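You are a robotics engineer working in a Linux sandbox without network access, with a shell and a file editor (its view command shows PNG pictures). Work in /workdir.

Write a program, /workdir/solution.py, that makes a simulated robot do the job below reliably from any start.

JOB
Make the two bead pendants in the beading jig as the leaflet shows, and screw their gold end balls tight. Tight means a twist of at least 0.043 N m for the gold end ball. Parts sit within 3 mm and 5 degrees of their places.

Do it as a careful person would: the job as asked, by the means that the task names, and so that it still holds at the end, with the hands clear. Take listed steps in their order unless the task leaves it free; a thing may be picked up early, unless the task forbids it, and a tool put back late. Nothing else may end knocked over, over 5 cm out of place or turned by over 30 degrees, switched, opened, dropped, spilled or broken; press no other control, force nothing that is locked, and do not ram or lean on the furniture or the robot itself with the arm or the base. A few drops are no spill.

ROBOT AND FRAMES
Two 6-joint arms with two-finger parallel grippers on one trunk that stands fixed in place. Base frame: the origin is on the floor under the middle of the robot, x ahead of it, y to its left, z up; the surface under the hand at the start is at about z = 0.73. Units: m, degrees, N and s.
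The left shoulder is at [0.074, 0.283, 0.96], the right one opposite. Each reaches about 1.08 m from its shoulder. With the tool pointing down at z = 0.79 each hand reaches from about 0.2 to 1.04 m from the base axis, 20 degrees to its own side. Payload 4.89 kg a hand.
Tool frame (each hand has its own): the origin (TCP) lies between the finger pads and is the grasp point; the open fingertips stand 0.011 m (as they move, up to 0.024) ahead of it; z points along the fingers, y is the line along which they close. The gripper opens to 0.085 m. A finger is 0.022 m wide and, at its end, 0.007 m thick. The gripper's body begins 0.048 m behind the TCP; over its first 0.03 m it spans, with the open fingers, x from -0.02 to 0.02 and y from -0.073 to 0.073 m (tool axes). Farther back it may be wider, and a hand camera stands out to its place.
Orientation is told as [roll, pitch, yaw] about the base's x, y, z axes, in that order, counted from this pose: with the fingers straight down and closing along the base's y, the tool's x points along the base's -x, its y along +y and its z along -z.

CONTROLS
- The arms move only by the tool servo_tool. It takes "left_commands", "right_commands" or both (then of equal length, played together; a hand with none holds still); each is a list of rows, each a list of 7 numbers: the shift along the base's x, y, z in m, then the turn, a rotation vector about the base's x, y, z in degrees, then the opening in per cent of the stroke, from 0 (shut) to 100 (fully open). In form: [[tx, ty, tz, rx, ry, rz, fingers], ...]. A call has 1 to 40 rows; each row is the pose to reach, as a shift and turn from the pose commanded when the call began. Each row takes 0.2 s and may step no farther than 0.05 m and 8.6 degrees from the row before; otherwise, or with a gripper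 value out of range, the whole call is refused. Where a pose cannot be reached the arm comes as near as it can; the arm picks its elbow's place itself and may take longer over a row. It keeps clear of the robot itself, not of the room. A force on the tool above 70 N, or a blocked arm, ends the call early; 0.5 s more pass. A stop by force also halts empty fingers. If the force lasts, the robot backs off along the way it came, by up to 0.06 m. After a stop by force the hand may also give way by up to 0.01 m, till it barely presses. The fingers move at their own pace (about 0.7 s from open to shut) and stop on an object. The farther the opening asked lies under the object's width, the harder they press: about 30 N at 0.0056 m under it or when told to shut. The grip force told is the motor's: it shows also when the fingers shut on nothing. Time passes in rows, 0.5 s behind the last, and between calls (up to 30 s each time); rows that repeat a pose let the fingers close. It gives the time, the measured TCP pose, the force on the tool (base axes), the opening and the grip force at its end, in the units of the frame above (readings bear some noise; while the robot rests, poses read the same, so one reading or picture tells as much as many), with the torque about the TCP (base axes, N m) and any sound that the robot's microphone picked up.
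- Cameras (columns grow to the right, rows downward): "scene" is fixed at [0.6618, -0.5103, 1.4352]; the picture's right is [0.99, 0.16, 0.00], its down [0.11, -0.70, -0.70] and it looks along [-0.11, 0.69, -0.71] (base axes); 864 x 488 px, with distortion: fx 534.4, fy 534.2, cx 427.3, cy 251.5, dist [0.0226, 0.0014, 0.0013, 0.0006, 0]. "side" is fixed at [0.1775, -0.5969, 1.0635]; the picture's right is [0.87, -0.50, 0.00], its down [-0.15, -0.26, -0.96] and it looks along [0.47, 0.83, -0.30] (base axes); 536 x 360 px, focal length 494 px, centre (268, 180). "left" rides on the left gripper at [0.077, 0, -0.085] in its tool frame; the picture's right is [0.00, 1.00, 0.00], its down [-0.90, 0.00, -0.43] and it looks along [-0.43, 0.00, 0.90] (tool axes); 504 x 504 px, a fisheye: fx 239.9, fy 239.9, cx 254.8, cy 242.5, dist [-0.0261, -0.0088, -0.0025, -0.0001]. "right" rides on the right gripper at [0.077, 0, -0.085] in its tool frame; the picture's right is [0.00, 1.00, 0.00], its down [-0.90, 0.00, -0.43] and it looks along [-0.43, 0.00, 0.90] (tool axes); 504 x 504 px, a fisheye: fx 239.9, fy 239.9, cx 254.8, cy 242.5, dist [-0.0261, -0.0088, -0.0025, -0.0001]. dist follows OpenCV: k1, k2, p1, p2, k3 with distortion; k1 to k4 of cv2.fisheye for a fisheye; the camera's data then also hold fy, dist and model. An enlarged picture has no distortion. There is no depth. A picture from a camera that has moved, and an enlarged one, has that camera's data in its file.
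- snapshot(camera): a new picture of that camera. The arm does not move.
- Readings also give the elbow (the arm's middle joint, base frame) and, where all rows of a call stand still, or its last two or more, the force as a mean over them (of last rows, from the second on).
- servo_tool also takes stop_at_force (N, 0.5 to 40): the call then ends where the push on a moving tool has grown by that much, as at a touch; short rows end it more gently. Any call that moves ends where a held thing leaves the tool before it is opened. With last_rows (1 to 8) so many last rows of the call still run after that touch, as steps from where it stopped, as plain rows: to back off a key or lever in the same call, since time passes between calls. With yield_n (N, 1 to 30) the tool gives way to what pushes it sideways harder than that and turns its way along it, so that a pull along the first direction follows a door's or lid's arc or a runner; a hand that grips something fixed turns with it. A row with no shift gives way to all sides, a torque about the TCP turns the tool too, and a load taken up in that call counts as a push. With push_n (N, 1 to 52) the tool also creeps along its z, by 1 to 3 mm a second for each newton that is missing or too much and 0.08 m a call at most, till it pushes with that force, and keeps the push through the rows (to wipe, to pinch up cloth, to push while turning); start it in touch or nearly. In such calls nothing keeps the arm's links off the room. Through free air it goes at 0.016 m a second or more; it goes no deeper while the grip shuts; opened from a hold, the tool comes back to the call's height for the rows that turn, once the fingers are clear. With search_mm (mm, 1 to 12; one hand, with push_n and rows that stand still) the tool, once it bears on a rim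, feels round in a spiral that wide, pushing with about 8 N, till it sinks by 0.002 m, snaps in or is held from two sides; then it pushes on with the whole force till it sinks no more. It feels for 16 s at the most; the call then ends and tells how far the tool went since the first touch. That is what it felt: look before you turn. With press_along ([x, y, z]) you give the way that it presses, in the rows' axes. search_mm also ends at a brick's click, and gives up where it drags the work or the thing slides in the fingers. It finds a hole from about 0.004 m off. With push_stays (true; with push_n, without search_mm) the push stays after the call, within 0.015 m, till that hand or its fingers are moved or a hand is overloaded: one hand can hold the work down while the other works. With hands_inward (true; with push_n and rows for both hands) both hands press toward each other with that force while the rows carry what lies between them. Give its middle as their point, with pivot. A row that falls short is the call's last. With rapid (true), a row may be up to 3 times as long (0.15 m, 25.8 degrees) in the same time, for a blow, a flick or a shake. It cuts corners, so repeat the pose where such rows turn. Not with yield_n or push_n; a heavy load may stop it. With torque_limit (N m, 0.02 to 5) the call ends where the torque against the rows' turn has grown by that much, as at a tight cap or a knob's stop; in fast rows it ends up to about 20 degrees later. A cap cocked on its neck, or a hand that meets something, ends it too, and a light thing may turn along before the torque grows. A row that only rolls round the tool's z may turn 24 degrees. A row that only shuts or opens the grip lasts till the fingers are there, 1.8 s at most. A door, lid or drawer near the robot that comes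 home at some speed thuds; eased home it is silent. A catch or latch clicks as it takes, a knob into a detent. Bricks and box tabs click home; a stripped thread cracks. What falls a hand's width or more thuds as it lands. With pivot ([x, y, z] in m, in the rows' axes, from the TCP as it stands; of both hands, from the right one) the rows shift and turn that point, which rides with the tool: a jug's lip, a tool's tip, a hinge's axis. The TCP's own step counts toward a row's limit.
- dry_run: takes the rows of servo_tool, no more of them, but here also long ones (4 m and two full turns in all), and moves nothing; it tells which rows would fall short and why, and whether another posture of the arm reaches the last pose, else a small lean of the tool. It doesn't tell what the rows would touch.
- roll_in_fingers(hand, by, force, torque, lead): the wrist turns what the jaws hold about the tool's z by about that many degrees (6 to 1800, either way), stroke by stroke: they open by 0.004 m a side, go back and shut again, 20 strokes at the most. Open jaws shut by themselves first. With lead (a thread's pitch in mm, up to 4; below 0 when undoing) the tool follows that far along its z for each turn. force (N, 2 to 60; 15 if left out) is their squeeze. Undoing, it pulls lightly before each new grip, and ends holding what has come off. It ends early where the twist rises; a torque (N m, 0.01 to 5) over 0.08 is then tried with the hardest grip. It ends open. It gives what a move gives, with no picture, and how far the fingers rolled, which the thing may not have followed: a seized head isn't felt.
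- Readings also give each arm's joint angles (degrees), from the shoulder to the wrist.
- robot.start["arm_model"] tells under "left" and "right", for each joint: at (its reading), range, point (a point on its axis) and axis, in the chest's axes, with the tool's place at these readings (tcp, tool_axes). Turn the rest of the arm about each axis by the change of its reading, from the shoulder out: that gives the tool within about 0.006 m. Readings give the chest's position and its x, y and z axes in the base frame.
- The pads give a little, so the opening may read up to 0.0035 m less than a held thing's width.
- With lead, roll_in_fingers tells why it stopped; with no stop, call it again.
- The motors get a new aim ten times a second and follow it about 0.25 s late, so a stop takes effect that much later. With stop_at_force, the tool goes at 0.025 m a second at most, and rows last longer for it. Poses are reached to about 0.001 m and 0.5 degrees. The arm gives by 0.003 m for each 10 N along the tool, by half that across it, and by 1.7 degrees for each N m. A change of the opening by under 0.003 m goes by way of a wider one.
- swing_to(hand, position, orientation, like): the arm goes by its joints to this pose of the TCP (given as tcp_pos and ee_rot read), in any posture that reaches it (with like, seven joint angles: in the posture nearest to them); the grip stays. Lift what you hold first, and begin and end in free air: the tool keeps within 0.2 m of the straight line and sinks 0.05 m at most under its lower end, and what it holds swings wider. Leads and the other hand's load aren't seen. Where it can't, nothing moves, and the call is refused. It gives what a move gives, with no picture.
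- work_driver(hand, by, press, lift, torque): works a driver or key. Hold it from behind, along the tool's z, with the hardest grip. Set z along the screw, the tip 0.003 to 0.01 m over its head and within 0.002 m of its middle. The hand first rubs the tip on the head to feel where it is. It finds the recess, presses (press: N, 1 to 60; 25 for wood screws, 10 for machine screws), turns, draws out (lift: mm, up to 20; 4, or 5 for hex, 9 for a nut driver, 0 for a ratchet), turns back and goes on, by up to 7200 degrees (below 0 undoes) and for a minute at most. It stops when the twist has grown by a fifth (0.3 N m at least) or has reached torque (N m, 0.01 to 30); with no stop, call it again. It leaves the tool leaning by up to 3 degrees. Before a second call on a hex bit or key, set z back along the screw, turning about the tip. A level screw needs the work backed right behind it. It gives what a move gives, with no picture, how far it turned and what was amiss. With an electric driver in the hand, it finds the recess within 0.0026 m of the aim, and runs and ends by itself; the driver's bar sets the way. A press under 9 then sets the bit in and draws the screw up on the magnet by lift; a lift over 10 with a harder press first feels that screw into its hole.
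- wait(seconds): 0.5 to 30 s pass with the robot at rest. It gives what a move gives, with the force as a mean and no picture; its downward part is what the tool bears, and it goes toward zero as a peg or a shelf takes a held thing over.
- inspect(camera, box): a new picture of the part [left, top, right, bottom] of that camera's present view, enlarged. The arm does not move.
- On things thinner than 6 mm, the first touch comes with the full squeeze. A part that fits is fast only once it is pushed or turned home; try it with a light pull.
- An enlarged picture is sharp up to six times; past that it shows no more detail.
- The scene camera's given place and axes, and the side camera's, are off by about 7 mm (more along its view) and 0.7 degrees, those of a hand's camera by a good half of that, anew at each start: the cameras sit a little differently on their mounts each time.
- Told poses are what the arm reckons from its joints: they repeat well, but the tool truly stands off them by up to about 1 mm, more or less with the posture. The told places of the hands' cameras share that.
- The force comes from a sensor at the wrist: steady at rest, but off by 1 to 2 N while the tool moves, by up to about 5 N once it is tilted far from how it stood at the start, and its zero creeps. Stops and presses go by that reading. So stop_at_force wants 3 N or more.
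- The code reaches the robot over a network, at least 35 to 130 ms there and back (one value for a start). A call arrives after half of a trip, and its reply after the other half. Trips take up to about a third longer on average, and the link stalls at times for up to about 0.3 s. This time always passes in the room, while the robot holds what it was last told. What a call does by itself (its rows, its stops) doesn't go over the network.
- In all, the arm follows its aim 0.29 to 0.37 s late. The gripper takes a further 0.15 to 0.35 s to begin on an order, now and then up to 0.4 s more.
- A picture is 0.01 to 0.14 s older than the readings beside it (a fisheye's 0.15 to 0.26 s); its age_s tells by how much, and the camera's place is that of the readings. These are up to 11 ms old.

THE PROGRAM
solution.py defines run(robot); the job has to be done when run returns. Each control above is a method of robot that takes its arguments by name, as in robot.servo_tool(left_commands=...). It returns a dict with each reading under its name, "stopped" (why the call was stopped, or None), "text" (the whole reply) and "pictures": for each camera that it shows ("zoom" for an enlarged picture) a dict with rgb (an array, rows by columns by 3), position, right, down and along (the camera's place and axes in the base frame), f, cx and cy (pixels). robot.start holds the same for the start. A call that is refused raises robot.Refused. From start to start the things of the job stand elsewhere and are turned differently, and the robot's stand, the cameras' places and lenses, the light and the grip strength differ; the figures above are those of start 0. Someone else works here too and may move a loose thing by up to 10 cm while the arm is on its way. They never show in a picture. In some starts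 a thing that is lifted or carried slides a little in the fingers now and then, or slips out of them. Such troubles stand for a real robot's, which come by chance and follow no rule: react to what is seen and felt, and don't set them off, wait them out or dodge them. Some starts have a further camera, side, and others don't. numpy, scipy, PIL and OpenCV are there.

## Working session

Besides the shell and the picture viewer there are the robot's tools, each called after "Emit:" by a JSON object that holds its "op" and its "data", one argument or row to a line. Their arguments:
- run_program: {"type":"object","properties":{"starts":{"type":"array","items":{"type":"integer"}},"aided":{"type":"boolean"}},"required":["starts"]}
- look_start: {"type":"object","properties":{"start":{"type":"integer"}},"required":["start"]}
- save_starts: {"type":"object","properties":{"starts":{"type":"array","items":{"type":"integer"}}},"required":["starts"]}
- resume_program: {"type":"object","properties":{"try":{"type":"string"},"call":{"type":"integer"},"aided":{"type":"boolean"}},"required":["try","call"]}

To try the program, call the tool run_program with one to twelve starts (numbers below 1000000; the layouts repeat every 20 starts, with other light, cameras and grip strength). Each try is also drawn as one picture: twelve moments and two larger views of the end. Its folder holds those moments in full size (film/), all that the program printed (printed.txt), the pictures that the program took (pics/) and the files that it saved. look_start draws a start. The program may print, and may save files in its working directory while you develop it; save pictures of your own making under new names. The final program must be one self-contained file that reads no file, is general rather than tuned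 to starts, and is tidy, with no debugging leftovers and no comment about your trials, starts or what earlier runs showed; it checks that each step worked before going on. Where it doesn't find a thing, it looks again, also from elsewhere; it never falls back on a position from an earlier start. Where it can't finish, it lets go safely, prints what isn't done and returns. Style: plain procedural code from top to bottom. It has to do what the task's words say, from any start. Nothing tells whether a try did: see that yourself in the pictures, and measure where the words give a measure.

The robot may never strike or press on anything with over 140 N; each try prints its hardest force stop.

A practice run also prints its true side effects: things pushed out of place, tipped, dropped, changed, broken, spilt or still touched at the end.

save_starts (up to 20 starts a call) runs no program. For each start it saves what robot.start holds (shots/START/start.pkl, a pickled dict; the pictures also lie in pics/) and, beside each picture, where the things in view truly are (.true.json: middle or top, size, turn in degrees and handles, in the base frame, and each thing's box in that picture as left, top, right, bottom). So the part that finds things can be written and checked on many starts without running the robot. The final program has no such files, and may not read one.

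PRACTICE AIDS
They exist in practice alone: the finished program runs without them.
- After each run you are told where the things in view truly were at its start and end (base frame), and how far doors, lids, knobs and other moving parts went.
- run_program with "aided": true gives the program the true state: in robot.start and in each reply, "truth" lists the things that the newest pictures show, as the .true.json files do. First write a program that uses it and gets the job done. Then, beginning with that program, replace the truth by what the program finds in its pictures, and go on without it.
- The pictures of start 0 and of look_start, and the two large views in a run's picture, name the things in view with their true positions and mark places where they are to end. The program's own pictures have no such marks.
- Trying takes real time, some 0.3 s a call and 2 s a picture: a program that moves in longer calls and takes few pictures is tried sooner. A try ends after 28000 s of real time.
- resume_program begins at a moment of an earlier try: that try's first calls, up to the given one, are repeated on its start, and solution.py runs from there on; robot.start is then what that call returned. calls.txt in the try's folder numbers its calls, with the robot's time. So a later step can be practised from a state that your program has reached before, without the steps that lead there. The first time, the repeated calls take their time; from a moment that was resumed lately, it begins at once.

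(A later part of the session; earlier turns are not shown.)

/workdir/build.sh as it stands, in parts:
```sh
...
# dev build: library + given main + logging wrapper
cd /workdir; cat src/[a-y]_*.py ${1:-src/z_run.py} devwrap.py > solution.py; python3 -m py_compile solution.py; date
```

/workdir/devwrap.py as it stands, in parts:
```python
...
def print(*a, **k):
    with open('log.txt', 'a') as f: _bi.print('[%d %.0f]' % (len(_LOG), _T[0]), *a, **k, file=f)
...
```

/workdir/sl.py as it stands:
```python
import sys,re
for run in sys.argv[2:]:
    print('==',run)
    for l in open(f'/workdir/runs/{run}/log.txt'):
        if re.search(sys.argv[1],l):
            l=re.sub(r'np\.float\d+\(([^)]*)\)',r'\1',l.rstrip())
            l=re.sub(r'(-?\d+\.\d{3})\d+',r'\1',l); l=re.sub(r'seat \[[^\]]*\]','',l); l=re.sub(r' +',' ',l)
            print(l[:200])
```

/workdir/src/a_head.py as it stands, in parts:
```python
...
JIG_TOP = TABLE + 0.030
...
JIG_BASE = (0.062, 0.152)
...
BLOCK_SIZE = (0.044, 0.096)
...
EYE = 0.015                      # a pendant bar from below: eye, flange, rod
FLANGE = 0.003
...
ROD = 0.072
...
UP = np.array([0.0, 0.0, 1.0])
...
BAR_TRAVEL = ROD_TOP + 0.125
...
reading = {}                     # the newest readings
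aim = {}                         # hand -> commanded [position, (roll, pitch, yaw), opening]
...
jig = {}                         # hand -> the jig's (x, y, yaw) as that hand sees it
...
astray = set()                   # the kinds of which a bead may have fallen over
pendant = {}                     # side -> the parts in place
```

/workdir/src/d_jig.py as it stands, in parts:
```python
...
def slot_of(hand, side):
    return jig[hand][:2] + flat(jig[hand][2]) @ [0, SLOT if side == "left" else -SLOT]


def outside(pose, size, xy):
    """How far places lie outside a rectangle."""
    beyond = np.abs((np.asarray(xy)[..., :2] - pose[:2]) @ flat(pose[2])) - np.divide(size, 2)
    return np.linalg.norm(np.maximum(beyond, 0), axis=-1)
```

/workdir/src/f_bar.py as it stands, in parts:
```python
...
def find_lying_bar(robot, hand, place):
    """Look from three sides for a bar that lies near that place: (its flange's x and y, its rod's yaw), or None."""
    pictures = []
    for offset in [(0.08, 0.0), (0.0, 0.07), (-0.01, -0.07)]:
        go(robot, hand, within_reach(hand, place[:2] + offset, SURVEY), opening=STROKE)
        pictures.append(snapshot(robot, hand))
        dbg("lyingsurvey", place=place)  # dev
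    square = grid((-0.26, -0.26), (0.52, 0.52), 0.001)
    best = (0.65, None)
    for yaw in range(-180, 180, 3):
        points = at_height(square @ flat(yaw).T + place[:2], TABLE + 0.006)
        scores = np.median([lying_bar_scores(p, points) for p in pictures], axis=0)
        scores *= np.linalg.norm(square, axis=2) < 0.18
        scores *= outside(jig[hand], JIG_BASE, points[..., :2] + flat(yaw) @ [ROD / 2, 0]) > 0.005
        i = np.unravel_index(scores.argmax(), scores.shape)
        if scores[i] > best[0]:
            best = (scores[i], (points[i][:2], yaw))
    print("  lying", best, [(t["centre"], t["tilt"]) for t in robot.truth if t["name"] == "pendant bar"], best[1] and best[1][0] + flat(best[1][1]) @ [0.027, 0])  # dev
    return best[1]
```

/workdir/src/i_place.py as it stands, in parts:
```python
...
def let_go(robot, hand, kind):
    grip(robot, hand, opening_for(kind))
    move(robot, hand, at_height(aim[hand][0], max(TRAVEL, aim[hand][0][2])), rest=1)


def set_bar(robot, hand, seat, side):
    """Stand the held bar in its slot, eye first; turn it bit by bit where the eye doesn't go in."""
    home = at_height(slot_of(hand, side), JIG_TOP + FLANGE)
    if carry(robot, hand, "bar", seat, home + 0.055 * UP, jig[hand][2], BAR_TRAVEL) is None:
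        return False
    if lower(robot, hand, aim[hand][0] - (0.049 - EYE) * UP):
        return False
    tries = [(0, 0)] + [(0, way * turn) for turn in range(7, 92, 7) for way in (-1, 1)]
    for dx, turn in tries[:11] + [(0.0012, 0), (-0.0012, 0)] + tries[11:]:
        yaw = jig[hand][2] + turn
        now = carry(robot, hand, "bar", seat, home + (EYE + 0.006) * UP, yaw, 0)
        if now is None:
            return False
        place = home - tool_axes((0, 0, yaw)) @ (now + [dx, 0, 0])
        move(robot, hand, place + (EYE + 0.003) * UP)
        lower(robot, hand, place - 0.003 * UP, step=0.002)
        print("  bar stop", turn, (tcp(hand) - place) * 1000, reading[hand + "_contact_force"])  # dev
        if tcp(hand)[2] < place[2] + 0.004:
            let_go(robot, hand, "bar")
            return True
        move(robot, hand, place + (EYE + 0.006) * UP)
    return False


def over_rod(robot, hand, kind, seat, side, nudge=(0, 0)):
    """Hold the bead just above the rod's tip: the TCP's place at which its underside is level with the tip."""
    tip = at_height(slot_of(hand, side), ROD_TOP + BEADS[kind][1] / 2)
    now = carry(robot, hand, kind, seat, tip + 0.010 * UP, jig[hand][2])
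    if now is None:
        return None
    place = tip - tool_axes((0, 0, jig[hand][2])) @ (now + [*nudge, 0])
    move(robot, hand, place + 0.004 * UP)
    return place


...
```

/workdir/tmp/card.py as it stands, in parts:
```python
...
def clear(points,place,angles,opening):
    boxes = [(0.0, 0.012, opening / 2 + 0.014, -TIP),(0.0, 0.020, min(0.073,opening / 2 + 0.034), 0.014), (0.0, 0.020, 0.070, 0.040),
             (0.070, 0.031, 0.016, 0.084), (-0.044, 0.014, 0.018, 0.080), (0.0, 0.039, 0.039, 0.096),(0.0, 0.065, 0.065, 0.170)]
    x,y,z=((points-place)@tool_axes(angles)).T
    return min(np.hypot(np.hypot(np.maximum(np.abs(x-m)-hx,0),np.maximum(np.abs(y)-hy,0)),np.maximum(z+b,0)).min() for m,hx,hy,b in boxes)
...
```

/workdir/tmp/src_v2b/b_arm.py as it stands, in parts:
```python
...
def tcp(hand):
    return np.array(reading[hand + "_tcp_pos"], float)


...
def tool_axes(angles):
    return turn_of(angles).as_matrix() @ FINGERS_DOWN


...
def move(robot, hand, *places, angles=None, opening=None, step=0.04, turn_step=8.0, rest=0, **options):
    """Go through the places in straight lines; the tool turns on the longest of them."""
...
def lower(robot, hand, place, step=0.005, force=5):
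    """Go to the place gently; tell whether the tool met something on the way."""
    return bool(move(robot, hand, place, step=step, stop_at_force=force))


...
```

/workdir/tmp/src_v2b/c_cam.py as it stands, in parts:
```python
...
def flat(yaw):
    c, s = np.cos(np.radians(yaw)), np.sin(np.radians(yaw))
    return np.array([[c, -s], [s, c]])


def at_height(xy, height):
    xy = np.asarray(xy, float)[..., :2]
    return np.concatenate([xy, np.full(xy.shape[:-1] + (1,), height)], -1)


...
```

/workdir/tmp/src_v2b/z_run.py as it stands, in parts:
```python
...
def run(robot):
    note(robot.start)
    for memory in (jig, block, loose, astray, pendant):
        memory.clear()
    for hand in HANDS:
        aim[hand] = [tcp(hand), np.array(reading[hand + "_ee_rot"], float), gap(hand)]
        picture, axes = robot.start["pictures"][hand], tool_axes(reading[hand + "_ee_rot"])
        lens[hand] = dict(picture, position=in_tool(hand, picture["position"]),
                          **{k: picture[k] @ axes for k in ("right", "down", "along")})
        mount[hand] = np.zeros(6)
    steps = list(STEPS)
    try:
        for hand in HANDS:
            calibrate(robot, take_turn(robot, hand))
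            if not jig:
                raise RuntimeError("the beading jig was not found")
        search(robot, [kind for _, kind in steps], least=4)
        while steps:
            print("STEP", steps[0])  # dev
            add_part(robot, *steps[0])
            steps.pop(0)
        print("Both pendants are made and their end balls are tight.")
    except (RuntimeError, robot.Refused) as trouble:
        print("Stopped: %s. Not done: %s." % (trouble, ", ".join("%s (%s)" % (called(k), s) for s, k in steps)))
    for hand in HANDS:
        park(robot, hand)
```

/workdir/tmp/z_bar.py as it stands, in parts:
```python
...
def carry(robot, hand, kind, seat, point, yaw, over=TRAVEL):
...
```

```bash
cd /workdir; python3 sl.py 'DROPPED|lying|LAY|RAISE|  tip|Stopped|Traceback|name_bar|bar stop|SLID|NOT THERE|EMPTY|BLOCKED' 028_start62 028_start55 028_start61 028_start63 | cut -c1-170 | awk '/name_bar/{n++; if(n>40)next} {print}' | head -130
```

```text
== 028_start62
[16 27] name_bar [0.782, 0.254] 0.883 [0.783 0.254 0.756 ] 0.951 [0.780 0.278 8. ]
[17 27] name_bar [0.775, 0.301] 0.910 [0.776 0.302 0.756 ] 0.956 [0.780 0.278 8. ]
[49 44] name_bar [0.776 0.302] 0.892 [0.776 0.302 0.756 ] 0.945 [0.780 0.278 8.5 ]
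[57 56] DROPPED bar 4 5 [0.738 0.132 0.960]
[72 66] lying (0.729, (array([0.752, 0.243]), 102)) [([0.747, 0.267, 0.735], 95), ([0.783, 0.255, 0.783], 0)] [0.747 0.270]
[72 66] LAY [0.745 0.278 0.736 ] 102 [0.498 0.156 0.737 ] 60 0.0
[75 98] tip [ 0.224 -0.011 22.3 ] [-0.1, -0.3, -78.0] 0.016
[83 108] lying (0.812, (array([0.753 , 0.242]), 102)) [([0.747, 0.267, 0.735], 95), ([0.783, 0.255, 0.783], 0)] [0.747 0.269]
[83 108] LAY [0.748 0.264 0.736 ] 102 [0.498 0.156 0.737 ] 60 -0.008
[86 138] tip [ 0.213 0.482 22.2 ] [-0.2, 0.0, -78.1] 0.015
[94 147] lying (0.794, (array([0.751, 0.238]), 99)) [([0.747, 0.267, 0.735], 95), ([0.783, 0.255, 0.783], 0)] [0.747 0.265]
[94 147] LAY [0.748 0.260 0.736 ] 99 [0.498 0.156 0.737 ] 60 -0.01
[97 176] tip [ 0.330 -0.263 52.7 ] [-0.1, -0.2, -80.8] 0.016
[105 186] lying (0.818, (array([0.752, 0.240]), 99)) [([0.747, 0.267, 0.735], 95), ([0.783, 0.255, 0.783], 0)] [0.748 0.267]
[105 186] LAY [0.748 0.262 0.736 ] 99 [0.498 0.156 0.737 ] 60 -0.01
[108 215] tip [ 0.155 0.504 22.2 ] [0.1, 0.1, -80.8] 0.015
[116 225] lying (0.771, (array([0.752, 0.241]), 99)) [([0.747, 0.267, 0.735], 95), ([0.783, 0.255, 0.783], 0)] [0.747 0.268]
[116 225] LAY [0.748 0.263 0.736 ] 99 [0.498 0.156 0.737 ] 60 -0.01
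[119 255] tip [ 0.712 -0.183 22.5 ] [-0.4, -0.1, -80.6] 0.015
[127 264] lying (0.818, (array([0.752, 0.242]), 102)) [([0.747, 0.267, 0.735], 95), ([0.783, 0.255, 0.783], 0)] [0.747 0.269]
[127 264] LAY [0.742 0.289 0.736 ] 102 [0.498 0.156 0.737 ] 60 -0.009
[130 293] tip [ 0.68 0.208 22.3 ] [-0.2, 0.0, -77.8] 0.015
[134 299] name_bar [0.783 0.254] 0.896 [0.784 0.255 0.756 ] 0.959 [0.781 0.279 8.5 ]
[146 317] bar stop 0 [-0.213 0.132 -0.297] [-0.8, -0.2, 0.6]
[152 322] name_bar [0.770, 0.329] 0.171 [0.768 0.317 0.756 ] 0.301 [ 0.774 0.294 15.5 ]
[153 322] name_bar [0.818, 0.466] 0.398 [0.823 0.455 0.756 ] 0.213 [ 0.821 0.431 -4. ]
[163 328] name_bar [0.861, 0.006] 0.497 [0.874 0.016 0.756 ] 0.346 [ 0.897 0.023 -74.5 ]
[209 346] name_bar [0.484, -0.074] 0.416 [ 0.483 -0.073 0.756 ] 0.087 [ 0.507 -0.076 83.5 ]
[233 354] name_bar [0.820, 0.486] 0.243 [0.831 0.497 0.756 ] 0.290 [0.833 0.473 3.5 ]
[234 354] name_bar [0.816, 0.464] 0.317 [0.822 0.457 0.756 ] 0.210 [ 0.843 0.469 -57.5 ]
[261 363] name_bar [0.580, 0.006] 0.346 [0.584 0.005 0.756 ] 0.100 [ 0.607 -0.002 70.5 ]
[262 363] name_bar [0.859, -0.005] 0.228 [0.872 0.002 0.756 ] 0.289 [ 0.890 0.018 -47. ]
[312 378] name_bar [0.485, -0.088] 0.349 [ 0.485 -0.085 0.756 ] 0.082 [ 0.461 -0.085 -89.5 ]
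[333 385] name_bar [0.781, 0.331] 0.299 [0.788 0.320 0.756 ] 0.193 [ 0.797 0.342 -22.5 ]
[360 393] name_bar [0.581, 0.010] 0.344 [0.583 0.012 0.756 ] 0.096 [ 0.579 -0.011 -9. ]
[361 393] name_bar [0.860, 0.005] 0.500 [0.874 0.017 0.756 ] 0.350 [ 0.897 0.023 -74.5 ]
[388 399] name_bar [0.493, -0.081] 0.441 [ 0.494 -0.08 0.756] 0.100 [ 0.517 -0.081 86. ]
[465 420] name_bar [0.483, -0.074] 0.416 [ 0.483 -0.073 0.756 ] 0.085 [ 0.507 -0.076 82.5 ]
[492 428] name_bar [0.822, 0.490] 0.229 [0.833 0.501 0.756 ] 0.190 [ 0.849 0.518 -45. ]
[493 428] name_bar [0.816, 0.463] 0.323 [0.823 0.457 0.756 ] 0.198 [ 0.843 0.470 -57.5 ]
[520 436] name_bar [0.580, 0.005] 0.330 [0.585 0.005 0.756 ] 0.092 [ 0.606 -0.005 61.5 ]
[521 436] name_bar [0.861, 0.004] 0.456 [0.874 0.015 0.756 ] 0.294 [ 0.878 -0.008 11. ]
[570 452] name_bar [0.486, -0.086] 0.400 [ 0.484 -0.086 0.756 ] 0.080 [ 0.508 -0.088 84. ]
[585 452] Stopped no pendant bar was found that could be picked up
== 028_start55
[16 27] name_bar [0.799, 0.240] 0.893 [0.800 0.240 0.756 ] 0.945 [ 0.811 0.262 -25.5 ]
[17 27] name_bar [0.820, 0.282] 0.908 [0.821 0.283 0.756 ] 0.947 [ 0.811 0.262 -26. ]
[49 44] name_bar [0.821 0.283] 0.890 [0.822 0.283 0.756 ] 0.948 [ 0.811 0.262 -25.5 ]
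[57 57] DROPPED bar 4 5 [0.738 0.132 0.960]
[62 60] name_bar [0.831, 0.312] 0.361 [0.834 0.308 0.756 ] 0.373 [ 0.823 0.287 -26. ]
[63 60] name_bar [0.836, 0.255] 0.313 [0.834 0.244 0.756 ] 0.386 [ 0.858 0.242 85. ]
[74 68] lying (0.849, (array([0.748, 0.245]), 93)) [([0.749, 0.271, 0.736], 95), ([0.801, 0.24, 0.783], 0)] [0.747 0.272]
[74 68] LAY [0.747 0.267 0.736 ] 93 [0.518 0.116 0.737 ] 60 0.007
[78 102] tip [0.334 0.146 0. ] [-0.1, 0.1, -87.0] 0.015
[82 118] tip [ 0.400 -0.014 -0.2 ] [0.2, 0.1, -119.8] 0.003
[90 128] lying (0.874, (array([0.51 , 0.097]), 63)) [([0.521, 0.119, 0.735], 95), ([0.801, 0.24, 0.783], 0)] [0.522 0.121]
[90 128] RAISE [0.519 0.116 0.736 ] 63 (0, -40, -20) 0.029 0.005
[94 163] tip [ 0.379 -0.082 -0.107] [0.1, 54.9, 62.9] 0.015
[98 179] tip [ 0.363 -0.197 8.942] [-0.1, -40.0, -19.8] 0.003
[102 184] name_bar [0.822 0.283 0.756 ] 0.908 [0.822 0.283 0.756 ] 0.946 [ 0.811 0.262 -25.5 ]
[104 187] name_bar [0.822 0.283] 0.883 [0.822 0.283 0.756 ] 0.939 [ 0.811 0.261 -25.5 ]
[116 204] bar stop 0 [-0.230 0.587 14.900] [0.5, 0.7, 0.3]
[121 208] bar stop -7 [-0.170 0.258 14.700] [0.2, 0.1, 0.3]
[126 213] bar stop 7 [ 0.029 -0.417 14.600] [0.1, 0.5, 0.2]
[129 216] SLID bar [ 0.000 -0. 0.056]
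[135 228] name_bar [0.800 0.240] 0.894 [0.801 0.240 0.756 ] 0.936 [ 0.811 0.262 -25.5 ]
[147 246] bar stop 0 [-0.315 0.090 0.101] [0.5, 0.4, 0.3]
[152 252] name_bar [0.822 0.283] 0.889 [0.821 0.283 0.756 ] 0.905 [ 0.811 0.262 -24.5 ]
[160 263] DROPPED bar 2 6 [0.752 0.097 0.959]
[165 268] name_bar [0.833, 0.310] 0.392 [0.823 0.314 0.756] 0.255 [ 0.816 0.290 -15. ]
[166 268] name_bar [0.838, 0.258] 0.296 [0.835 0.247 0.756 ] 0.272 [ 0.855 0.234 58. ]
[176 276] lying (0.890, (array([0.742 , 0.205]), 177)) [([0.717, 0.208, 0.735], 95), ([0.738, 0.133, 0.79], 0)] [0.715 0.206]
[176 276] LAY [0.707 0.207 0.736 ] 177 [0.518 0.116 0.737 ] 60 0.003
[180 306] tip [0.530 0.277 0.1 ] [-0.3, 0.0, -2.8] 0.016
[184 323] tip [0.200 0.285 0.1 ] [0.1, -0.1, -119.9] 0.003
[192 335] lying (0.835, (array([0.502, 0.085]), 63)) [([0.513, 0.109, 0.735], 95), ([0.738, 0.133, 0.79], 0)] [0.515 0.109]
[192 335] RAISE [0.512 0.104 0.736 ] 63 (0, -40, -10) 0.031 0.006
[196 368] tip [0.226 0.237 0.492] [0.0, 55.1, 63.0] 0.016
[200 384] tip [-0.023 0.082 7.542] [0.3, -40.0, -10.2] 0.003
[204 389] name_bar [0.821 0.283 0.756 ] 0.910 [0.821 0.283 0.756 ] 0.901 [ 0.811 0.262 -24.5 ]
[206 392] name_bar [0.821 0.283] 0.895 [0.821 0.283 0.756 ] 0.869 [ 0.810 0.261 -25. ]
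[218 409] bar stop 0 [ 0.062 -0.113 15.100] [0.6, 0.6, -0.5]
[223 414] bar stop -7 [-0.049 0.013 14.600] [1.1, 0.4, -0.4]
[228 419] bar stop 7 [ 0.802 0.424 14.597] [0.8, 0.3, 0.1]
[233 424] bar stop -14 [ 0.325 0.117 14.697] [0.9, 0.0, 0.1]
[236 427] SLID bar [ 0.001 -0. 0.056]
[242 440] name_bar [0.821 0.283] 0.890 [0.819 0.284 0.756 ] 0.892 [ 0.810 0.262 -24. ]
[254 457] bar stop 0 [ 0.209 0.383 14.799] [1.2, 0.1, -0.1]
[259 462] bar stop -7 [ 0.084 0.227 14.599] [0.7, 0.0, 0.0]
[264 467] bar stop 7 [-0.001 0.318 14.599] [1.4, 0.3, 0.3]
[267 470] SLID bar [ 0.001 -0.000 0.056]
[273 482] name_bar [0.819 0.284 ] 0.901 [0.818 0.284 0.756 ] 0.849 [ 0.808 0.262 -23.5 ]
[285 499] bar stop 0 [ 0.433 -0.213 15.000] [0.6, 0.1, -0.3]
[290 504] bar stop -7 [ 0.21 0.240 14.800] [1.0, 0.2, 0.4]
[295 509] bar stop 7 [ 0.322 -0.188 14.800] [1.0, 0.2, 0.5]
[300 514] bar stop -14 [ 0.361 -0.171 14.800] [0.7, 0.4, 0.6]
[305 520] bar stop 14 [ 0.041 0.087 14.700] [0.6, 0.4, 0.3]
[308 523] SLID bar [ 0.001 -0.000 0.056]
[314 535] name_bar [0.818 0.284] 0.896 [0.816 0.285 0.756 ] 0.856 [ 0.807 0.262 -22.5 ]
[326 552] bar stop 0 [ 0.140 0.488 14.899] [0.5, 0.1, -0.3]
[331 557] bar stop -7 [ 0.211 0.256 14.901 ] [1.1, 0.1, 0.2]
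[336 562] bar stop 7 [ 0.010 0.284 14.601] [0.8, 0.3, -0.1]
[339 564] SLID bar [ 0.000 -0. 0.057]
[345 577] name_bar [0.816 0.285] 0.905 [0.815 0.285 0.756 ] 0.776 [ 0.806 0.262 -21.5 ]
[357 594] bar stop 0 [ 0.352 0.387 14.800] [0.2, 0.2, 0.0]
[362 599] bar stop -7 [ 0.112 0.155 14.798] [0.6, 0.5, 0.5]
[367 604] bar stop 7 [ 0.036 0.487 14.999] [0.9, 0.2, 0.7]
[372 609] bar stop -14 [ 0.161 0.179 14.699] [0.8, 0.4, 0.0]
[375 612] SLID bar [ 0.000 -0. 0.057]
[393 642] bar stop 0 [ 0.778 -0.214 14.7 ] [0.1, -0.4, 0.5]
[398 646] bar stop -7 [ 0.539 0.009 14.801] [0.4, 0.1, -0.4]
[403 651] bar stop 7 [-0.358 -0.549 14.9 ] [0.7, 0.4, -0.2]
[408 656] bar stop -14 [ 0.034 -0.336 14.701] [0.6, 0.0, 0.1]
[411 659] SLID bar [ 0.001 -0. 0.057]
[429 689] bar stop 0 [ 0.644 0.191 15.100] [0.3, 0.5, 0.5]
[434 694] bar stop -7 [ 0.304 -0.005 15.199] [0.6, 0.1, 0.3]
[439 699] bar stop 7 [ 0.392 0.060 15.299 ] [1.2, 0.1, 0.2]
[444 704] bar stop -14 [-0.124 -0.420 14.999] [0.7, 0.5, 0.1]
[447 707] SLID bar [ 0.001 -0. 0.056]
[451 718] Stopped the pendant bar could not be put in place
== 028_start61
[56 54] DROPPED bar 4 5 [0.637 0.132 0.959]
[70 65] lying (0.842, (array([0.674, 0.22 ]), -51)) [([0.684, 0.339, 0.783], 0), ([0.691, 0.201, 0.735], 95)] [0.691 0.199]
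[70 65] LAY [0.688 0.202 0.736 ] -51 [0.397 0.136 0.737 ] 0 0.012
[74 97] tip [ 0.594 -0.437 0.1 ] [0.2, 0.1, -51.0] 0.016
[78 112] tip [-0.198 -0.383 -0.1 ] [0.2, 0.0, 0.0] 0.003
[86 121] lying (0.852, (array([0.374, 0.135]), 0)) [([0.684, 0.339, 0.783], 0), ([0.4, 0.136, 0.735], 95)] [0.401 0.135]
[86 121] RAISE [0.396 0.135 0.736 ] 0 (0, -40, -20) 0.018 0.005
[90 155] tip [ 0.160 0.216 -0.007] [0.3, 54.9, 0.5] 0.016
```

```bash
cd /workdir; python3 sl.py 'in hand|bar stop|SLID' 028_start55 | sed -n 1,48p | cut -c1-150; python3 sl.py 'DROPPED|lying|LAY|RAISE|  tip|Stopped|Traceback|bar stop|SLID|NOT THERE|EMPTY|BLOCKED' 028_start61 028_start63 | cut -c1-150
```

```text
== 028_start55
[53 50] in hand bar 0.9 [-0.454 -0.396 -0.000] gap 0.003 TRUE pendan [-0.3 -0.4 29.4] tilt 0 yaw -116.0
[108 193] in hand bar 0.88 [-0.680 -0.395 -0.004] gap 0.003 TRUE pendan [-0.1 -0.5 29.4] tilt 0 yaw 118.0
[111 198] in hand bar 0.58 [-0.683 -0.195 0.000] gap 0.003 TRUE pendan [ 0.3 -0.1 29.4] tilt 0 yaw 144.0
[114 201] in hand bar 0.53 [-0.227 -0.198 0.000] gap 0.003 TRUE pendan [ 0.3 -0. 29.7] tilt 0 yaw 144.0
[116 204] bar stop 0 [-0.230 0.587 14.900] [0.5, 0.7, 0.3]
[119 206] in hand bar 0.59 [ 0. -0.2 0.000] gap 0.003 TRUE pendan [ 0.5 -0.1 29.1] tilt 0 yaw 137.0
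[121 208] bar stop -7 [-0.170 0.258 14.700] [0.2, 0.1, 0.3]
[124 211] in hand bar 0.55 [ 0.453 -0.003 0. ] gap 0.003 TRUE pendan [ 1.1 0.4 29.4] tilt 1 yaw 150.0
[126 213] bar stop 7 [ 0.029 -0.417 14.600] [0.1, 0.5, 0.2]
[129 216] in hand bar 0.59 [ 0.680 -0.005 0. ] gap 0.003 TRUE pendan [ 0.6 -0.9 28.9] tilt 2 yaw 129.0
[129 216] SLID bar [ 0.000 -0. 0.056]
[139 234] in hand bar 0.91 [-0.454 -0.396 0.000] gap 0.003 TRUE pendan [ 0.6 -0.2 29.9] tilt 0 yaw -116.0
[142 239] in hand bar 0.6 [-0.678 -0.195 -0.004] gap 0.003 TRUE pendan [ 1. -0.4 30. ] tilt 0 yaw -91.0
[145 243] in hand bar 0.61 [-0.681 -0.195 -0.000] gap 0.003 TRUE pendan [ 0.4 -0.4 30.2] tilt 0 yaw -90.0
[147 246] bar stop 0 [-0.315 0.090 0.101] [0.5, 0.4, 0.3]
[156 257] in hand bar 0.91 [-0.909 -0.393 0. ] gap 0.003 TRUE pendan [ 0.1 -0.4 30. ] tilt 0 yaw 116.0
[210 398] in hand bar 0.91 [-0.455 -0.196 0.002] gap 0.003 TRUE pendan [ 0.7 -1.1 29.9] tilt 0 yaw -80.0
[213 403] in hand bar 0.63 [-0.454 -0.197 0.000] gap 0.003 TRUE pendan [ 0.6 -0.6 29.6] tilt 0 yaw -55.0
[216 406] in hand bar 0.64 [-0.226 0.001 -0. ] gap 0.003 TRUE pendan [ 0.7 -0.3 29.5] tilt 0 yaw -54.0
[218 409] bar stop 0 [ 0.062 -0.113 15.100] [0.6, 0.6, -0.5]
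[221 411] in hand bar 0.6 [ 0. -0. -0.] gap 0.003 TRUE pendan [ 0.5 -0.4 29.8] tilt 1 yaw -61.0
[223 414] bar stop -7 [-0.049 0.013 14.600] [1.1, 0.4, -0.4]
[226 417] in hand bar 0.6 [0.451 0.196 0.002] gap 0.003 TRUE pendan [ 0.5 -0.3 29.7] tilt 2 yaw -47.0
[228 419] bar stop 7 [ 0.802 0.424 14.597] [0.8, 0.3, 0.1]
[231 422] in hand bar 0.57 [ 0.677 -0.005 0.002] gap 0.003 TRUE pendan [ 1.1 -0.8 29.9] tilt 2 yaw -67.0
[233 424] bar stop -14 [ 0.325 0.117 14.697] [0.9, 0.0, 0.1]
[236 427] in hand bar 0.6 [ 0.903 -0.006 0.003] gap 0.003 TRUE pendan [ 0.9 0.3 29.4] tilt 3 yaw -39.0
[236 427] SLID bar [ 0.001 -0. 0.056]
[246 446] in hand bar 0.89 [-0.227 -0.398 0.000] gap 0.003 TRUE pendan [ 0.8 -0.6 29.8] tilt 0 yaw -77.0
[249 451] in hand bar 0.62 [ 0.226 -0.201 0.000] gap 0.003 TRUE pendan [ 1.3 -0.4 29.1] tilt 0 yaw -52.0
[252 454] in hand bar 0.62 [ 0.226 -0.201 0.000] gap 0.003 TRUE pendan [ 1.3 -0.4 29.9] tilt 0 yaw -52.0
[254 457] bar stop 0 [ 0.209 0.383 14.799] [1.2, 0.1, -0.1]
[257 459] in hand bar 0.57 [ 0.679 -0.005 0. ] gap 0.003 TRUE pendan [ 1. 0.4 29.7] tilt 1 yaw -59.0
[259 462] bar stop -7 [ 0.084 0.227 14.599] [0.7, 0.0, 0.0]
[262 464] in hand bar 0.61 [ 0.905 -0.206 0.000] gap 0.003 TRUE pendan [ 1.2 -0.4 29.3] tilt 2 yaw -45.0
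[264 467] bar stop 7 [-0.001 0.318 14.599] [1.4, 0.3, 0.3]
[267 470] in hand bar 0.59 [ 1.130 -0.208 0.000] gap 0.003 TRUE pendan [ 1.1 -0.3 29.6] tilt 2 yaw -65.0
[267 470] SLID bar [ 0.001 -0.000 0.056]
[277 488] in hand bar 0.88 [-0.227 -0.398 0.000] gap 0.003 TRUE pendan [ 0.5 -0.1 29.5] tilt 0 yaw -74.0
[280 493] in hand bar 0.63 [-0.454 -0.196 0. ] gap 0.003 TRUE pendan [ 1.1 -0.5 29.5] tilt 0 yaw -50.0
[283 496] in hand bar 0.63 [-0.227 -0.198 0. ] gap 0.003 TRUE pendan [ 1. -0.5 29.3] tilt 0 yaw -50.0
[285 499] bar stop 0 [ 0.433 -0.213 15.000] [0.6, 0.1, -0.3]
[288 501] in hand bar 0.61 [ 0.226 -0.001 0. ] gap 0.003 TRUE pendan [ 1. -0.6 29.5] tilt 1 yaw -57.0
[290 504] bar stop -7 [ 0.21 0.240 14.800] [1.0, 0.2, 0.4]
[293 506] in hand bar 0.62 [ 0.453 -0.203 0. ] gap 0.003 TRUE pendan [ 1.3 -0.4 29.3] tilt 2 yaw -43.0
[295 509] bar stop 7 [ 0.322 -0.188 14.800] [1.0, 0.2, 0.5]
[298 512] in hand bar 0.59 [ 0.452 -0.203 0. ] gap 0.003 TRUE pendan [ 1.2 -0.8 29.3] tilt 2 yaw -64.0
== 028_start61
[56 54] DROPPED bar 4 5 [0.637 0.132 0.959]
[70 65] lying (0.842, (array([0.674, 0.22 ]), -51)) [([0.684, 0.339, 0.783], 0), ([0.691, 0.201, 0.735], 95)] [0.691 0.199]
[70 65] LAY [0.688 0.202 0.736 ] -51 [0.397 0.136 0.737 ] 0 0.012
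[74 97] tip [ 0.594 -0.437 0.1 ] [0.2, 0.1, -51.0] 0.016
[78 112] tip [-0.198 -0.383 -0.1 ] [0.2, 0.0, 0.0] 0.003
[86 121] lying (0.852, (array([0.374, 0.135]), 0)) [([0.684, 0.339, 0.783], 0), ([0.4, 0.136, 0.735], 95)] [0.401 0.135]
[86 121] RAISE [0.396 0.135 0.736 ] 0 (0, -40, -20) 0.018 0.005
[90 155] tip [ 0.160 0.216 -0.007] [0.3, 54.9, 0.5] 0.016
[94 170] tip [ 0.593 -0.038 7.842] [-0.2, -39.8, -19.8] 0.003
[112 196] bar stop 0 [0.007 0.216 0.000] [0.5, 0.0, 1.0]
[125 212] DROPPED bar 1 6 [0.649 0.137 0.959]
[140 223] lying (0.779, (array([0.651, 0.298]), 78)) [([0.638, 0.133, 0.79], 0), ([0.728, 0.203, 0.735], 95)] [0.656 0.325]
[140 223] LAY [0.655 0.320 0.736 ] 78 [0.397 0.016 0.737 ] 0 0.0
[143 251] tip [ 0.276 -0.019 22.1 ] [-0.2, 0.0, 77.7] 0.016
[151 260] lying (0.790, (array([0.652, 0.294]), 78)) [([0.638, 0.133, 0.79], 0), ([0.728, 0.203, 0.735], 95)] [0.657 0.320]
[151 260] LAY [0.662 0.341 0.736 ] 78 [0.397 0.016 0.737 ] 0 -0.000
[154 290] tip [ 0.346 0.176 22.5 ] [0.1, 0.0, 77.8] 0.016
[162 300] lying (0.786, (array([0.651, 0.292]), 78)) [([0.638, 0.133, 0.79], 0), ([0.728, 0.203, 0.735], 95)] [0.657 0.318]
[162 300] LAY [0.656 0.313 0.736 ] 78 [0.397 0.016 0.737 ] 0 -0.01
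[165 329] tip [ 0.567 0.065 22.3 ] [0.1, -0.2, 77.8] 0.015
[173 338] lying (0.799, (array([0.651, 0.293]), 78)) [([0.638, 0.133, 0.79], 0), ([0.728, 0.203, 0.735], 95)] [0.656 0.32 ]
[173 338] LAY [0.658 0.327 0.736 ] 78 [0.397 0.016 0.737 ] 0 -0.008
[176 370] tip [-0.064 0.163 22.1 ] [-0.1, 0.1, 78.0] 0.015
[184 379] lying (0.795, (array([0.651, 0.297]), 78)) [([0.638, 0.133, 0.79], 0), ([0.728, 0.203, 0.735], 95)] [0.657 0.323]
[184 379] LAY [0.656 0.319 0.736 ] 78 [0.397 0.016 0.737 ] 0 -0.01
[187 411] tip [ 0.406 0.266 22.2 ] [0.1, 0.2, 78.0] 0.015
[195 420] lying (0.793, (array([0.652, 0.294]), 78)) [([0.638, 0.133, 0.79], 0), ([0.728, 0.203, 0.735], 95)] [0.657 0.320]
[195 420] LAY [0.656 0.315 0.736 ] 78 [0.397 0.016 0.737 ] 0 -0.01
[198 450] tip [-0.048 -0.091 22.3 ] [0.1, -0.3, 78.1] 0.016
[619 569] Stopped no pendant bar was found that could be picked up
== 028_start63
[59 56] DROPPED bar 1 4 [0.638 0.130 0.96 ]
[71 66] lying (0.744, (array([0.609, 0.239]), 123)) [([0.558, 0.267, 0.783], 0), ([0.641, 0.243, 0.745], 107)] [0.594 0.262]
[71 66] LAY [0.597 0.258 0.736 ] 123 [0.397 0.015 0.737 ] 60 0.0
[74 96] tip [ 0.405 -0.050 22.6 ] [-0.1, 0.0, -57.1] 0.016
[82 105] lying (0.706, (array([0.612, 0.231]), 123)) [([0.558, 0.267, 0.783], 0), ([0.641, 0.243, 0.745], 107)] [0.597 0.253]
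[82 105] LAY [0.586 0.271 0.736 ] 123 [0.397 0.015 0.737 ] 60 -0.004
[85 135] tip [ 1.041 0.281 22.4 ] [-0.3, -0.1, -56.7] 0.016
[93 144] lying (0.695, (array([0.625, 0.230]), 36)) [([0.558, 0.267, 0.783], 0), ([0.641, 0.243, 0.745], 107)] [0.647 0.246]
[93 144] LAY [0.643 0.243 0.736 ] 36 [0.397 0.155 0.737 ] 0 0.005
[97 176] tip [ 0.007 -0.299 0. ] [-0.1, -0.1, 36.2] 0.016
[101 191] tip [ 0.291 -0.292 0.5 ] [0.0, 0.0, 0.0] 0.003
[109 200] lying (0.837, (array([0.368, 0.153 ]), 3)) [([0.558, 0.267, 0.783], 0), ([0.398, 0.156, 0.735], 95)] [0.395 0.154]
[109 200] RAISE [0.390 0.154 0.736 ] 3 (0, -40, 30) 0.017 0.005
[113 232] tip [ 0.306 -0.304 0.192] [-0.2, 55.1, 3.0] 0.016
[117 248] tip [ 0.533 -0.420 3.942] [0.0, -40.2, 30.2] 0.003
[135 272] bar stop 0 [ 0.040 -0.295 13.600] [0.9, 0.3, 0.5]
[140 279] bar stop -7 [-0.260 -0.459 0.197 ] [0.7, -0.1, 1.0]
[153 295] DROPPED bar 3 6 [0.636 0.059 0.959]
[166 306] lying (0.844, (array([0.569 , 0.136]), -141)) [([0.547, 0.12, 0.735], 95), ([0.638, 0.132, 0.79], 0)] [0.548 0.119]
[166 306] LAY [0.551 0.122 0.736 ] -141 [0.397 0.135 0.737 ] -60 0.006
[170 338] tip [ 0.125 -0.083 -0.2 ] [0.0, -0.2, 38.7] 0.016
[174 354] tip [0.191 0.207 0.1 ] [0.0, 0.1, 119.7] 0.003
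[182 365] lying (0.839, (array([0.389, 0.154]), -63)) [([0.402, 0.131, 0.735], 95), ([0.638, 0.132, 0.79], 0)] [0.401 0.130]
[182 365] RAISE [0.399 0.135 0.736 ] -63 (0, -40, 50) 0.030 0.006
[186 399] tip [ 0.271 -0.224 -0.407] [-0.1, 55.0, -63.0] 0.016
[190 416] tip [0.337 0.090 5.642] [-0.2, -40.0, 50.2] 0.003
[208 441] bar stop 0 [ 0.244 -0.582 13.998] [0.6, 0.1, 1.7]
[213 448] bar stop -7 [ 0.174 -0.225 0.097] [0.4, 1.3, 0.6]
```

```bash
cd /workdir; python3 - <<'E'
s=open('src/f_bar.py').read()
s=s.replace("""        scores *= outside(jig[hand], JIG_BASE, points[..., :2] + flat(yaw) @ [ROD / 2, 0]) > 0.005
""","""        for pose, size in [(jig[hand], JIG_BASE)] + [(block, BLOCK_SIZE)] * bool(block):      # their edges look alike
            scores *= outside(pose, size, points[..., :2] + flat(yaw) @ [ROD / 2, 0]) > 0.008
""")
open('src/f_bar.py','w').write(s)
s=open('src/i_place.py').read()
a=s.index('def set_bar'); b=s.index('def over_rod')
s=s[:a]+'''def set_bar(robot, hand, seat, side):
    """Stand the held bar in its slot, eye first; turn it bit by bit where the eye doesn't go in."""
    home = at_height(slot_of(hand, side), JIG_TOP + FLANGE)
    if carry(robot, hand, "bar", seat, home + 0.055 * UP, jig[hand][2], BAR_TRAVEL) is None:
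        return False
    if lower(robot, hand, aim[hand][0] - (0.049 - EYE) * UP):
        return False
    turns = [(0, way * turn) for turn in range(7, 92, 7) for way in (-1, 1)]
    tries = turns[:4] + [(0.0012, 0), (-0.0012, 0)] + turns[4:]
    for dx, turn in [(0, 0)] + sorted(tries, key=misses.count):
        yaw = jig[hand][2] + turn
        now = carry(robot, hand, "bar", seat, home + (EYE + 0.006) * UP, yaw, 0)
        if now is None:
            return False
        place = home - tool_axes((0, 0, yaw)) @ (now + [dx, 0, 0])
        move(robot, hand, place + (EYE + 0.002) * UP)
        if not lower(robot, hand, place + (EYE - 0.003) * UP, 0.0007, 4):
            lower(robot, hand, place - 0.003 * UP, step=0.002)
        print("  bar stop", turn, (tcp(hand) - place) * 1000, reading[hand + "_contact_force"])  # dev
        if tcp(hand)[2] < place[2] + 0.004:
            misses.clear()
            let_go(robot, hand, "bar")
            return True
        misses.append((dx, turn))
        move(robot, hand, place + (EYE + 0.006) * UP)
    return False


'''+s[b:]
open('src/i_place.py','w').write(s)
s=open('src/a_head.py').read()
s=s.replace("pendant = {} ","misses = []                      # the shifts and turns at which a bar's eye has missed its slot\npendant = {} ")
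open('src/a_head.py','w').write(s)
s=open('src/z_run.py').read()
s=s.replace("astray, pendant)","astray, misses, pendant)")
open('src/z_run.py','w').write(s)
E
grep -n "block.clear\|block\[:\]" src/*.py; ./build.sh tmp/z_bar.py
```

```text
src/f_bar.py:60:    block[:] = pose
src/g_look.py:137:        block.clear()
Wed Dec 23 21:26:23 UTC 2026
```

Emit:
{"op": "run_program", "data": {
  "starts": [55,61,64,65],
  "aided": true
}}

```text
start 55: the program ran to its end; ended at 435 s after 634 calls; force stops 0; side effects: none; picture: runs/029_start55/film.png
truly, at the start (base frame, m): pendant bar middle [0.822, 0.284, 0.783], turned -116.0 degrees; silver spacer bead middle [0.577, 0.007, 0.735], turned 151.0 degrees; teal barrel bead middle [0.561, 0.302, 0.737], turned 82.0 degrees; cream round bead middle [0.542, 0.049, 0.739], turned 123.0 degrees; teal barrel bead middle [0.618, 0.274, 0.737], turned 113.0 degrees; silver spacer bead middle [0.548, -0.048, 0.735], turned 106.0 degrees; pendant bar middle [0.801, 0.24, 0.783], turned -116.0 degrees; black drum bead middle [0.813, 0.048, 0.736], turned 18.0 degrees; orange round bead middle [0.636, 0.233, 0.738], turned -160.0 degrees; red melon bead middle [0.453, 0.129, 0.739], turned 179.0 degrees; blue barrel bead middle [0.786, -0.025, 0.739], turned 80.0 degrees; gold end ball middle [0.753, 0.365, 0.737], turned 156.0 degrees; gold end ball middle [0.653, -0.011, 0.737], turned -52.0 degrees; green round bead middle [0.713, -0.099, 0.738], turned -90.0 degrees; copper sheet middle [0.668, -0.283, 0.747], turned -90.0 degrees; plate rest middle [0.718, -0.283, 0.738], turned -90.0 degrees
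truly, at the end (base frame, m): pendant bar middle [0.756, 0.172, 0.746], turned 76.0 degrees; silver spacer bead middle [0.577, 0.007, 0.735], turned 151.0 degrees; teal barrel bead middle [0.561, 0.302, 0.737], turned 82.0 degrees; cream round bead middle [0.542, 0.049, 0.739], turned 123.0 degrees; teal barrel bead middle [0.618, 0.274, 0.737], turned 113.0 degrees; silver spacer bead middle [0.548, -0.048, 0.735], turned 106.0 degrees; pendant bar middle [0.738, 0.133, 0.79], turned -90.0 degrees; black drum bead middle [0.813, 0.048, 0.736], turned 18.0 degrees; orange round bead middle [0.636, 0.233, 0.738], turned -160.0 degrees; red melon bead middle [0.453, 0.129, 0.739], turned 179.0 degrees; blue barrel bead middle [0.786, -0.025, 0.739], turned 80.0 degrees; gold end ball middle [0.753, 0.365, 0.737], turned 156.0 degrees; gold end ball middle [0.653, -0.011, 0.737], turned -52.0 degrees; green round bead middle [0.713, -0.099, 0.738], turned -90.0 degrees; copper sheet middle [0.668, -0.283, 0.747], turned -90.0 degrees; plate rest middle [0.718, -0.283, 0.738], turned -90.0 degrees

start 61: the program ran to its end; ended at 457 s after 259 calls; force stops 0; side effects: none; picture: runs/029_start61/film.png
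truly, at the start (base frame, m): pendant bar middle [0.684, 0.339, 0.783], turned -103.0 degrees; silver spacer bead middle [0.555, 0.05, 0.735], turned 33.0 degrees; teal barrel bead middle [0.631, 0.219, 0.737], turned 61.0 degrees; cream round bead middle [0.538, -0.03, 0.739], turned -143.0 degrees; teal barrel bead middle [0.403, 0.234, 0.737], turned -13.0 degrees; silver spacer bead middle [0.506, 0.059, 0.735], turned -74.0 degrees; pendant bar middle [0.673, 0.292, 0.783], turned -103.0 degrees; black drum bead middle [0.567, -0.179, 0.736], turned -130.0 degrees; orange round bead middle [0.513, 0.016, 0.738], turned 10.0 degrees; red melon bead middle [0.479, -0.038, 0.739], turned -165.0 degrees; blue barrel bead middle [0.639, -0.158, 0.739], turned -127.0 degrees; gold end ball middle [0.614, -0.037, 0.737], turned -92.0 degrees; gold end ball middle [0.592, 0.153, 0.737], turned -88.0 degrees; findings block middle [0.678, 0.315, 0.741], turned -103.0 degrees; bead pattern card middle [0.838, 0.482, 0.856], turned -99.0 degrees; green round bead middle [0.613, -0.099, 0.738], turned -90.0 degrees
truly, at the end (base frame, m): pendant bar middle [0.638, 0.133, 0.79], turned -90.0 degrees; silver spacer bead middle [0.555, 0.05, 0.735], turned 33.0 degrees; teal barrel bead middle [0.631, 0.219, 0.737], turned 61.0 degrees; cream round bead middle [0.538, -0.03, 0.739], turned -143.0 degrees; teal barrel bead middle [0.403, 0.234, 0.737], turned -13.0 degrees; silver spacer bead middle [0.506, 0.059, 0.735], turned -74.0 degrees; pendant bar middle [0.638, 0.06, 0.79], turned 92.0 degrees; black drum bead middle [0.567, -0.179, 0.736], turned -130.0 degrees; orange round bead middle [0.513, 0.016, 0.738], turned 10.0 degrees; red melon bead middle [0.479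, -0.038, 0.739], turned -165.0 degrees; blue barrel bead middle [0.639, -0.158, 0.739], turned -127.0 degrees; gold end ball middle [0.614, -0.037, 0.737], turned -92.0 degrees; gold end ball middle [0.592, 0.153, 0.737], turned -88.0 degrees; purple barrel bead middle [0.543, 0.168, 0.737], turned -90.0 degrees; green round bead middle [0.613, -0.099, 0.738], turned -90.0 degrees; pendant leaflet middle [0.859, 0.064, 0.863], turned -95.0 degrees

start 64: the program ran to its end; ended at 262 s after 526 calls; force stops 0; side effects: none; picture: runs/029_start64/film.png
truly, at the start (base frame, m): pendant bar middle [0.686, 0.28, 0.783], turned -104.0 degrees; silver spacer bead middle [0.691, -0.133, 0.735], turned 105.0 degrees; teal barrel bead middle [0.509, 0.262, 0.737], turned -111.0 degrees; cream round bead middle [0.727, 0.008, 0.739], turned -117.0 degrees; teal barrel bead middle [0.633, 0.39, 0.737], turned -64.0 degrees; silver spacer bead middle [0.713, 0.059, 0.735], turned 8.0 degrees; pendant bar middle [0.674, 0.234, 0.783], turned -104.0 degrees; black drum bead middle [0.585, -0.172, 0.736], turned 162.0 degrees; orange round bead middle [0.449, 0.208, 0.738], turned -2.0 degrees; red melon bead middle [0.707, 0.173, 0.739], turned -91.0 degrees; blue barrel bead middle [0.547, 0.208, 0.739], turned 16.0 degrees; gold end ball middle [0.521, 0.339, 0.737], turned 110.0 degrees; gold end ball middle [0.675, -0.03, 0.737], turned -131.0 degrees; green round bead middle [0.613, -0.098, 0.738], turned -90.0 degrees; guide plate middle [0.668, -0.283, 0.751], turned -90.0 degrees; copper sheet middle [0.568, -0.283, 0.747], turned -90.0 degrees
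truly, at the end (base frame, m): pendant bar middle [0.655, 0.203, 0.752], turned -176.0 degrees; silver spacer bead middle [0.691, -0.133, 0.735], turned 105.0 degrees; teal barrel bead middle [0.509, 0.262, 0.737], turned -111.0 degrees; cream round bead middle [0.727, 0.008, 0.739], turned -117.0 degrees; teal barrel bead middle [0.633, 0.39, 0.737], turned -64.0 degrees; silver spacer bead middle [0.713, 0.059, 0.735], turned 8.0 degrees; pendant bar middle [0.638, 0.132, 0.79], turned -90.0 degrees; black drum bead middle [0.585, -0.172, 0.736], turned 162.0 degrees; orange round bead middle [0.449, 0.208, 0.738], turned -2.0 degrees; red melon bead middle [0.707, 0.173, 0.739], turned -91.0 degrees; blue barrel bead middle [0.547, 0.208, 0.739], turned 16.0 degrees; gold end ball middle [0.521, 0.339, 0.737], turned 110.0 degrees; gold end ball middle [0.675, -0.03, 0.737], turned -131.0 degrees; brass thumb nut middle [0.543, -0.462, 0.738], turned -90.0 degrees; green round bead middle [0.613, -0.098, 0.738], turned -90.0 degrees; copper sheet middle [0.568, -0.283, 0.747], turned -90.0 degrees

start 65: the program ran to its end; ended at 566 s after 677 calls; force stops 0; side effects: none; picture: runs/029_start65/film.png
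truly, at the start (base frame, m): pendant bar middle [0.573, 0.404, 0.783], turned -98.0 degrees; silver spacer bead middle [0.68, 0.045, 0.735], turned 80.0 degrees; teal barrel bead middle [0.687, 0.417, 0.737], turned -41.0 degrees; cream round bead middle [0.736, 0.191, 0.739], turned -19.0 degrees; teal barrel bead middle [0.463, 0.417, 0.737], turned -141.0 degrees; silver spacer bead middle [0.757, -0.038, 0.735], turned -1.0 degrees; pendant bar middle [0.566, 0.356, 0.783], turned -98.0 degrees; black drum bead middle [0.656, -0.038, 0.736], turned -60.0 degrees; orange round bead middle [0.5, 0.139, 0.738], turned -41.0 degrees; red melon bead middle [0.462, 0.301, 0.739], turned 19.0 degrees; blue barrel bead middle [0.722, 0.063, 0.739], turned -23.0 degrees; gold end ball middle [0.559, 0.137, 0.737], turned -156.0 degrees; gold end ball middle [0.462, 0.168, 0.737], turned -101.0 degrees; green round bead middle [0.613, 0.001, 0.738], turned -90.0 degrees; bead pattern card middle [0.727, 0.569, 0.856], turned -87.0 degrees; copper sheet middle [0.568, -0.183, 0.747], turned -90.0 degrees
truly, at the end (base frame, m): pendant bar middle [0.409, 0.03, 0.735], turned -93.0 degrees; silver spacer bead middle [0.68, 0.045, 0.735], turned 80.0 degrees; teal barrel bead middle [0.687, 0.417, 0.737], turned -41.0 degrees; cream round bead middle [0.736, 0.191, 0.739], turned -19.0 degrees; teal barrel bead middle [0.463, 0.417, 0.737], turned -141.0 degrees; silver spacer bead middle [0.757, -0.038, 0.735], turned -1.0 degrees; pendant bar middle [0.638, 0.232, 0.79], turned -88.0 degrees; black drum bead middle [0.656, -0.038, 0.736], turned -60.0 degrees; orange round bead middle [0.5, 0.139, 0.738], turned -41.0 degrees; red melon bead middle [0.462, 0.301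, 0.739], turned 19.0 degrees; blue barrel bead middle [0.722, 0.063, 0.739], turned -23.0 degrees; gold end ball middle [0.559, 0.137, 0.737], turned -156.0 degrees; gold end ball middle [0.462, 0.168, 0.737], turned -101.0 degrees; brass thumb nut middle [0.543, -0.363, 0.738], turned -90.0 degrees; green round bead middle [0.613, 0.001, 0.738], turned -90.0 degrees; copper sheet middle [0.568, -0.183, 0.747], turned -90.0 degrees
```

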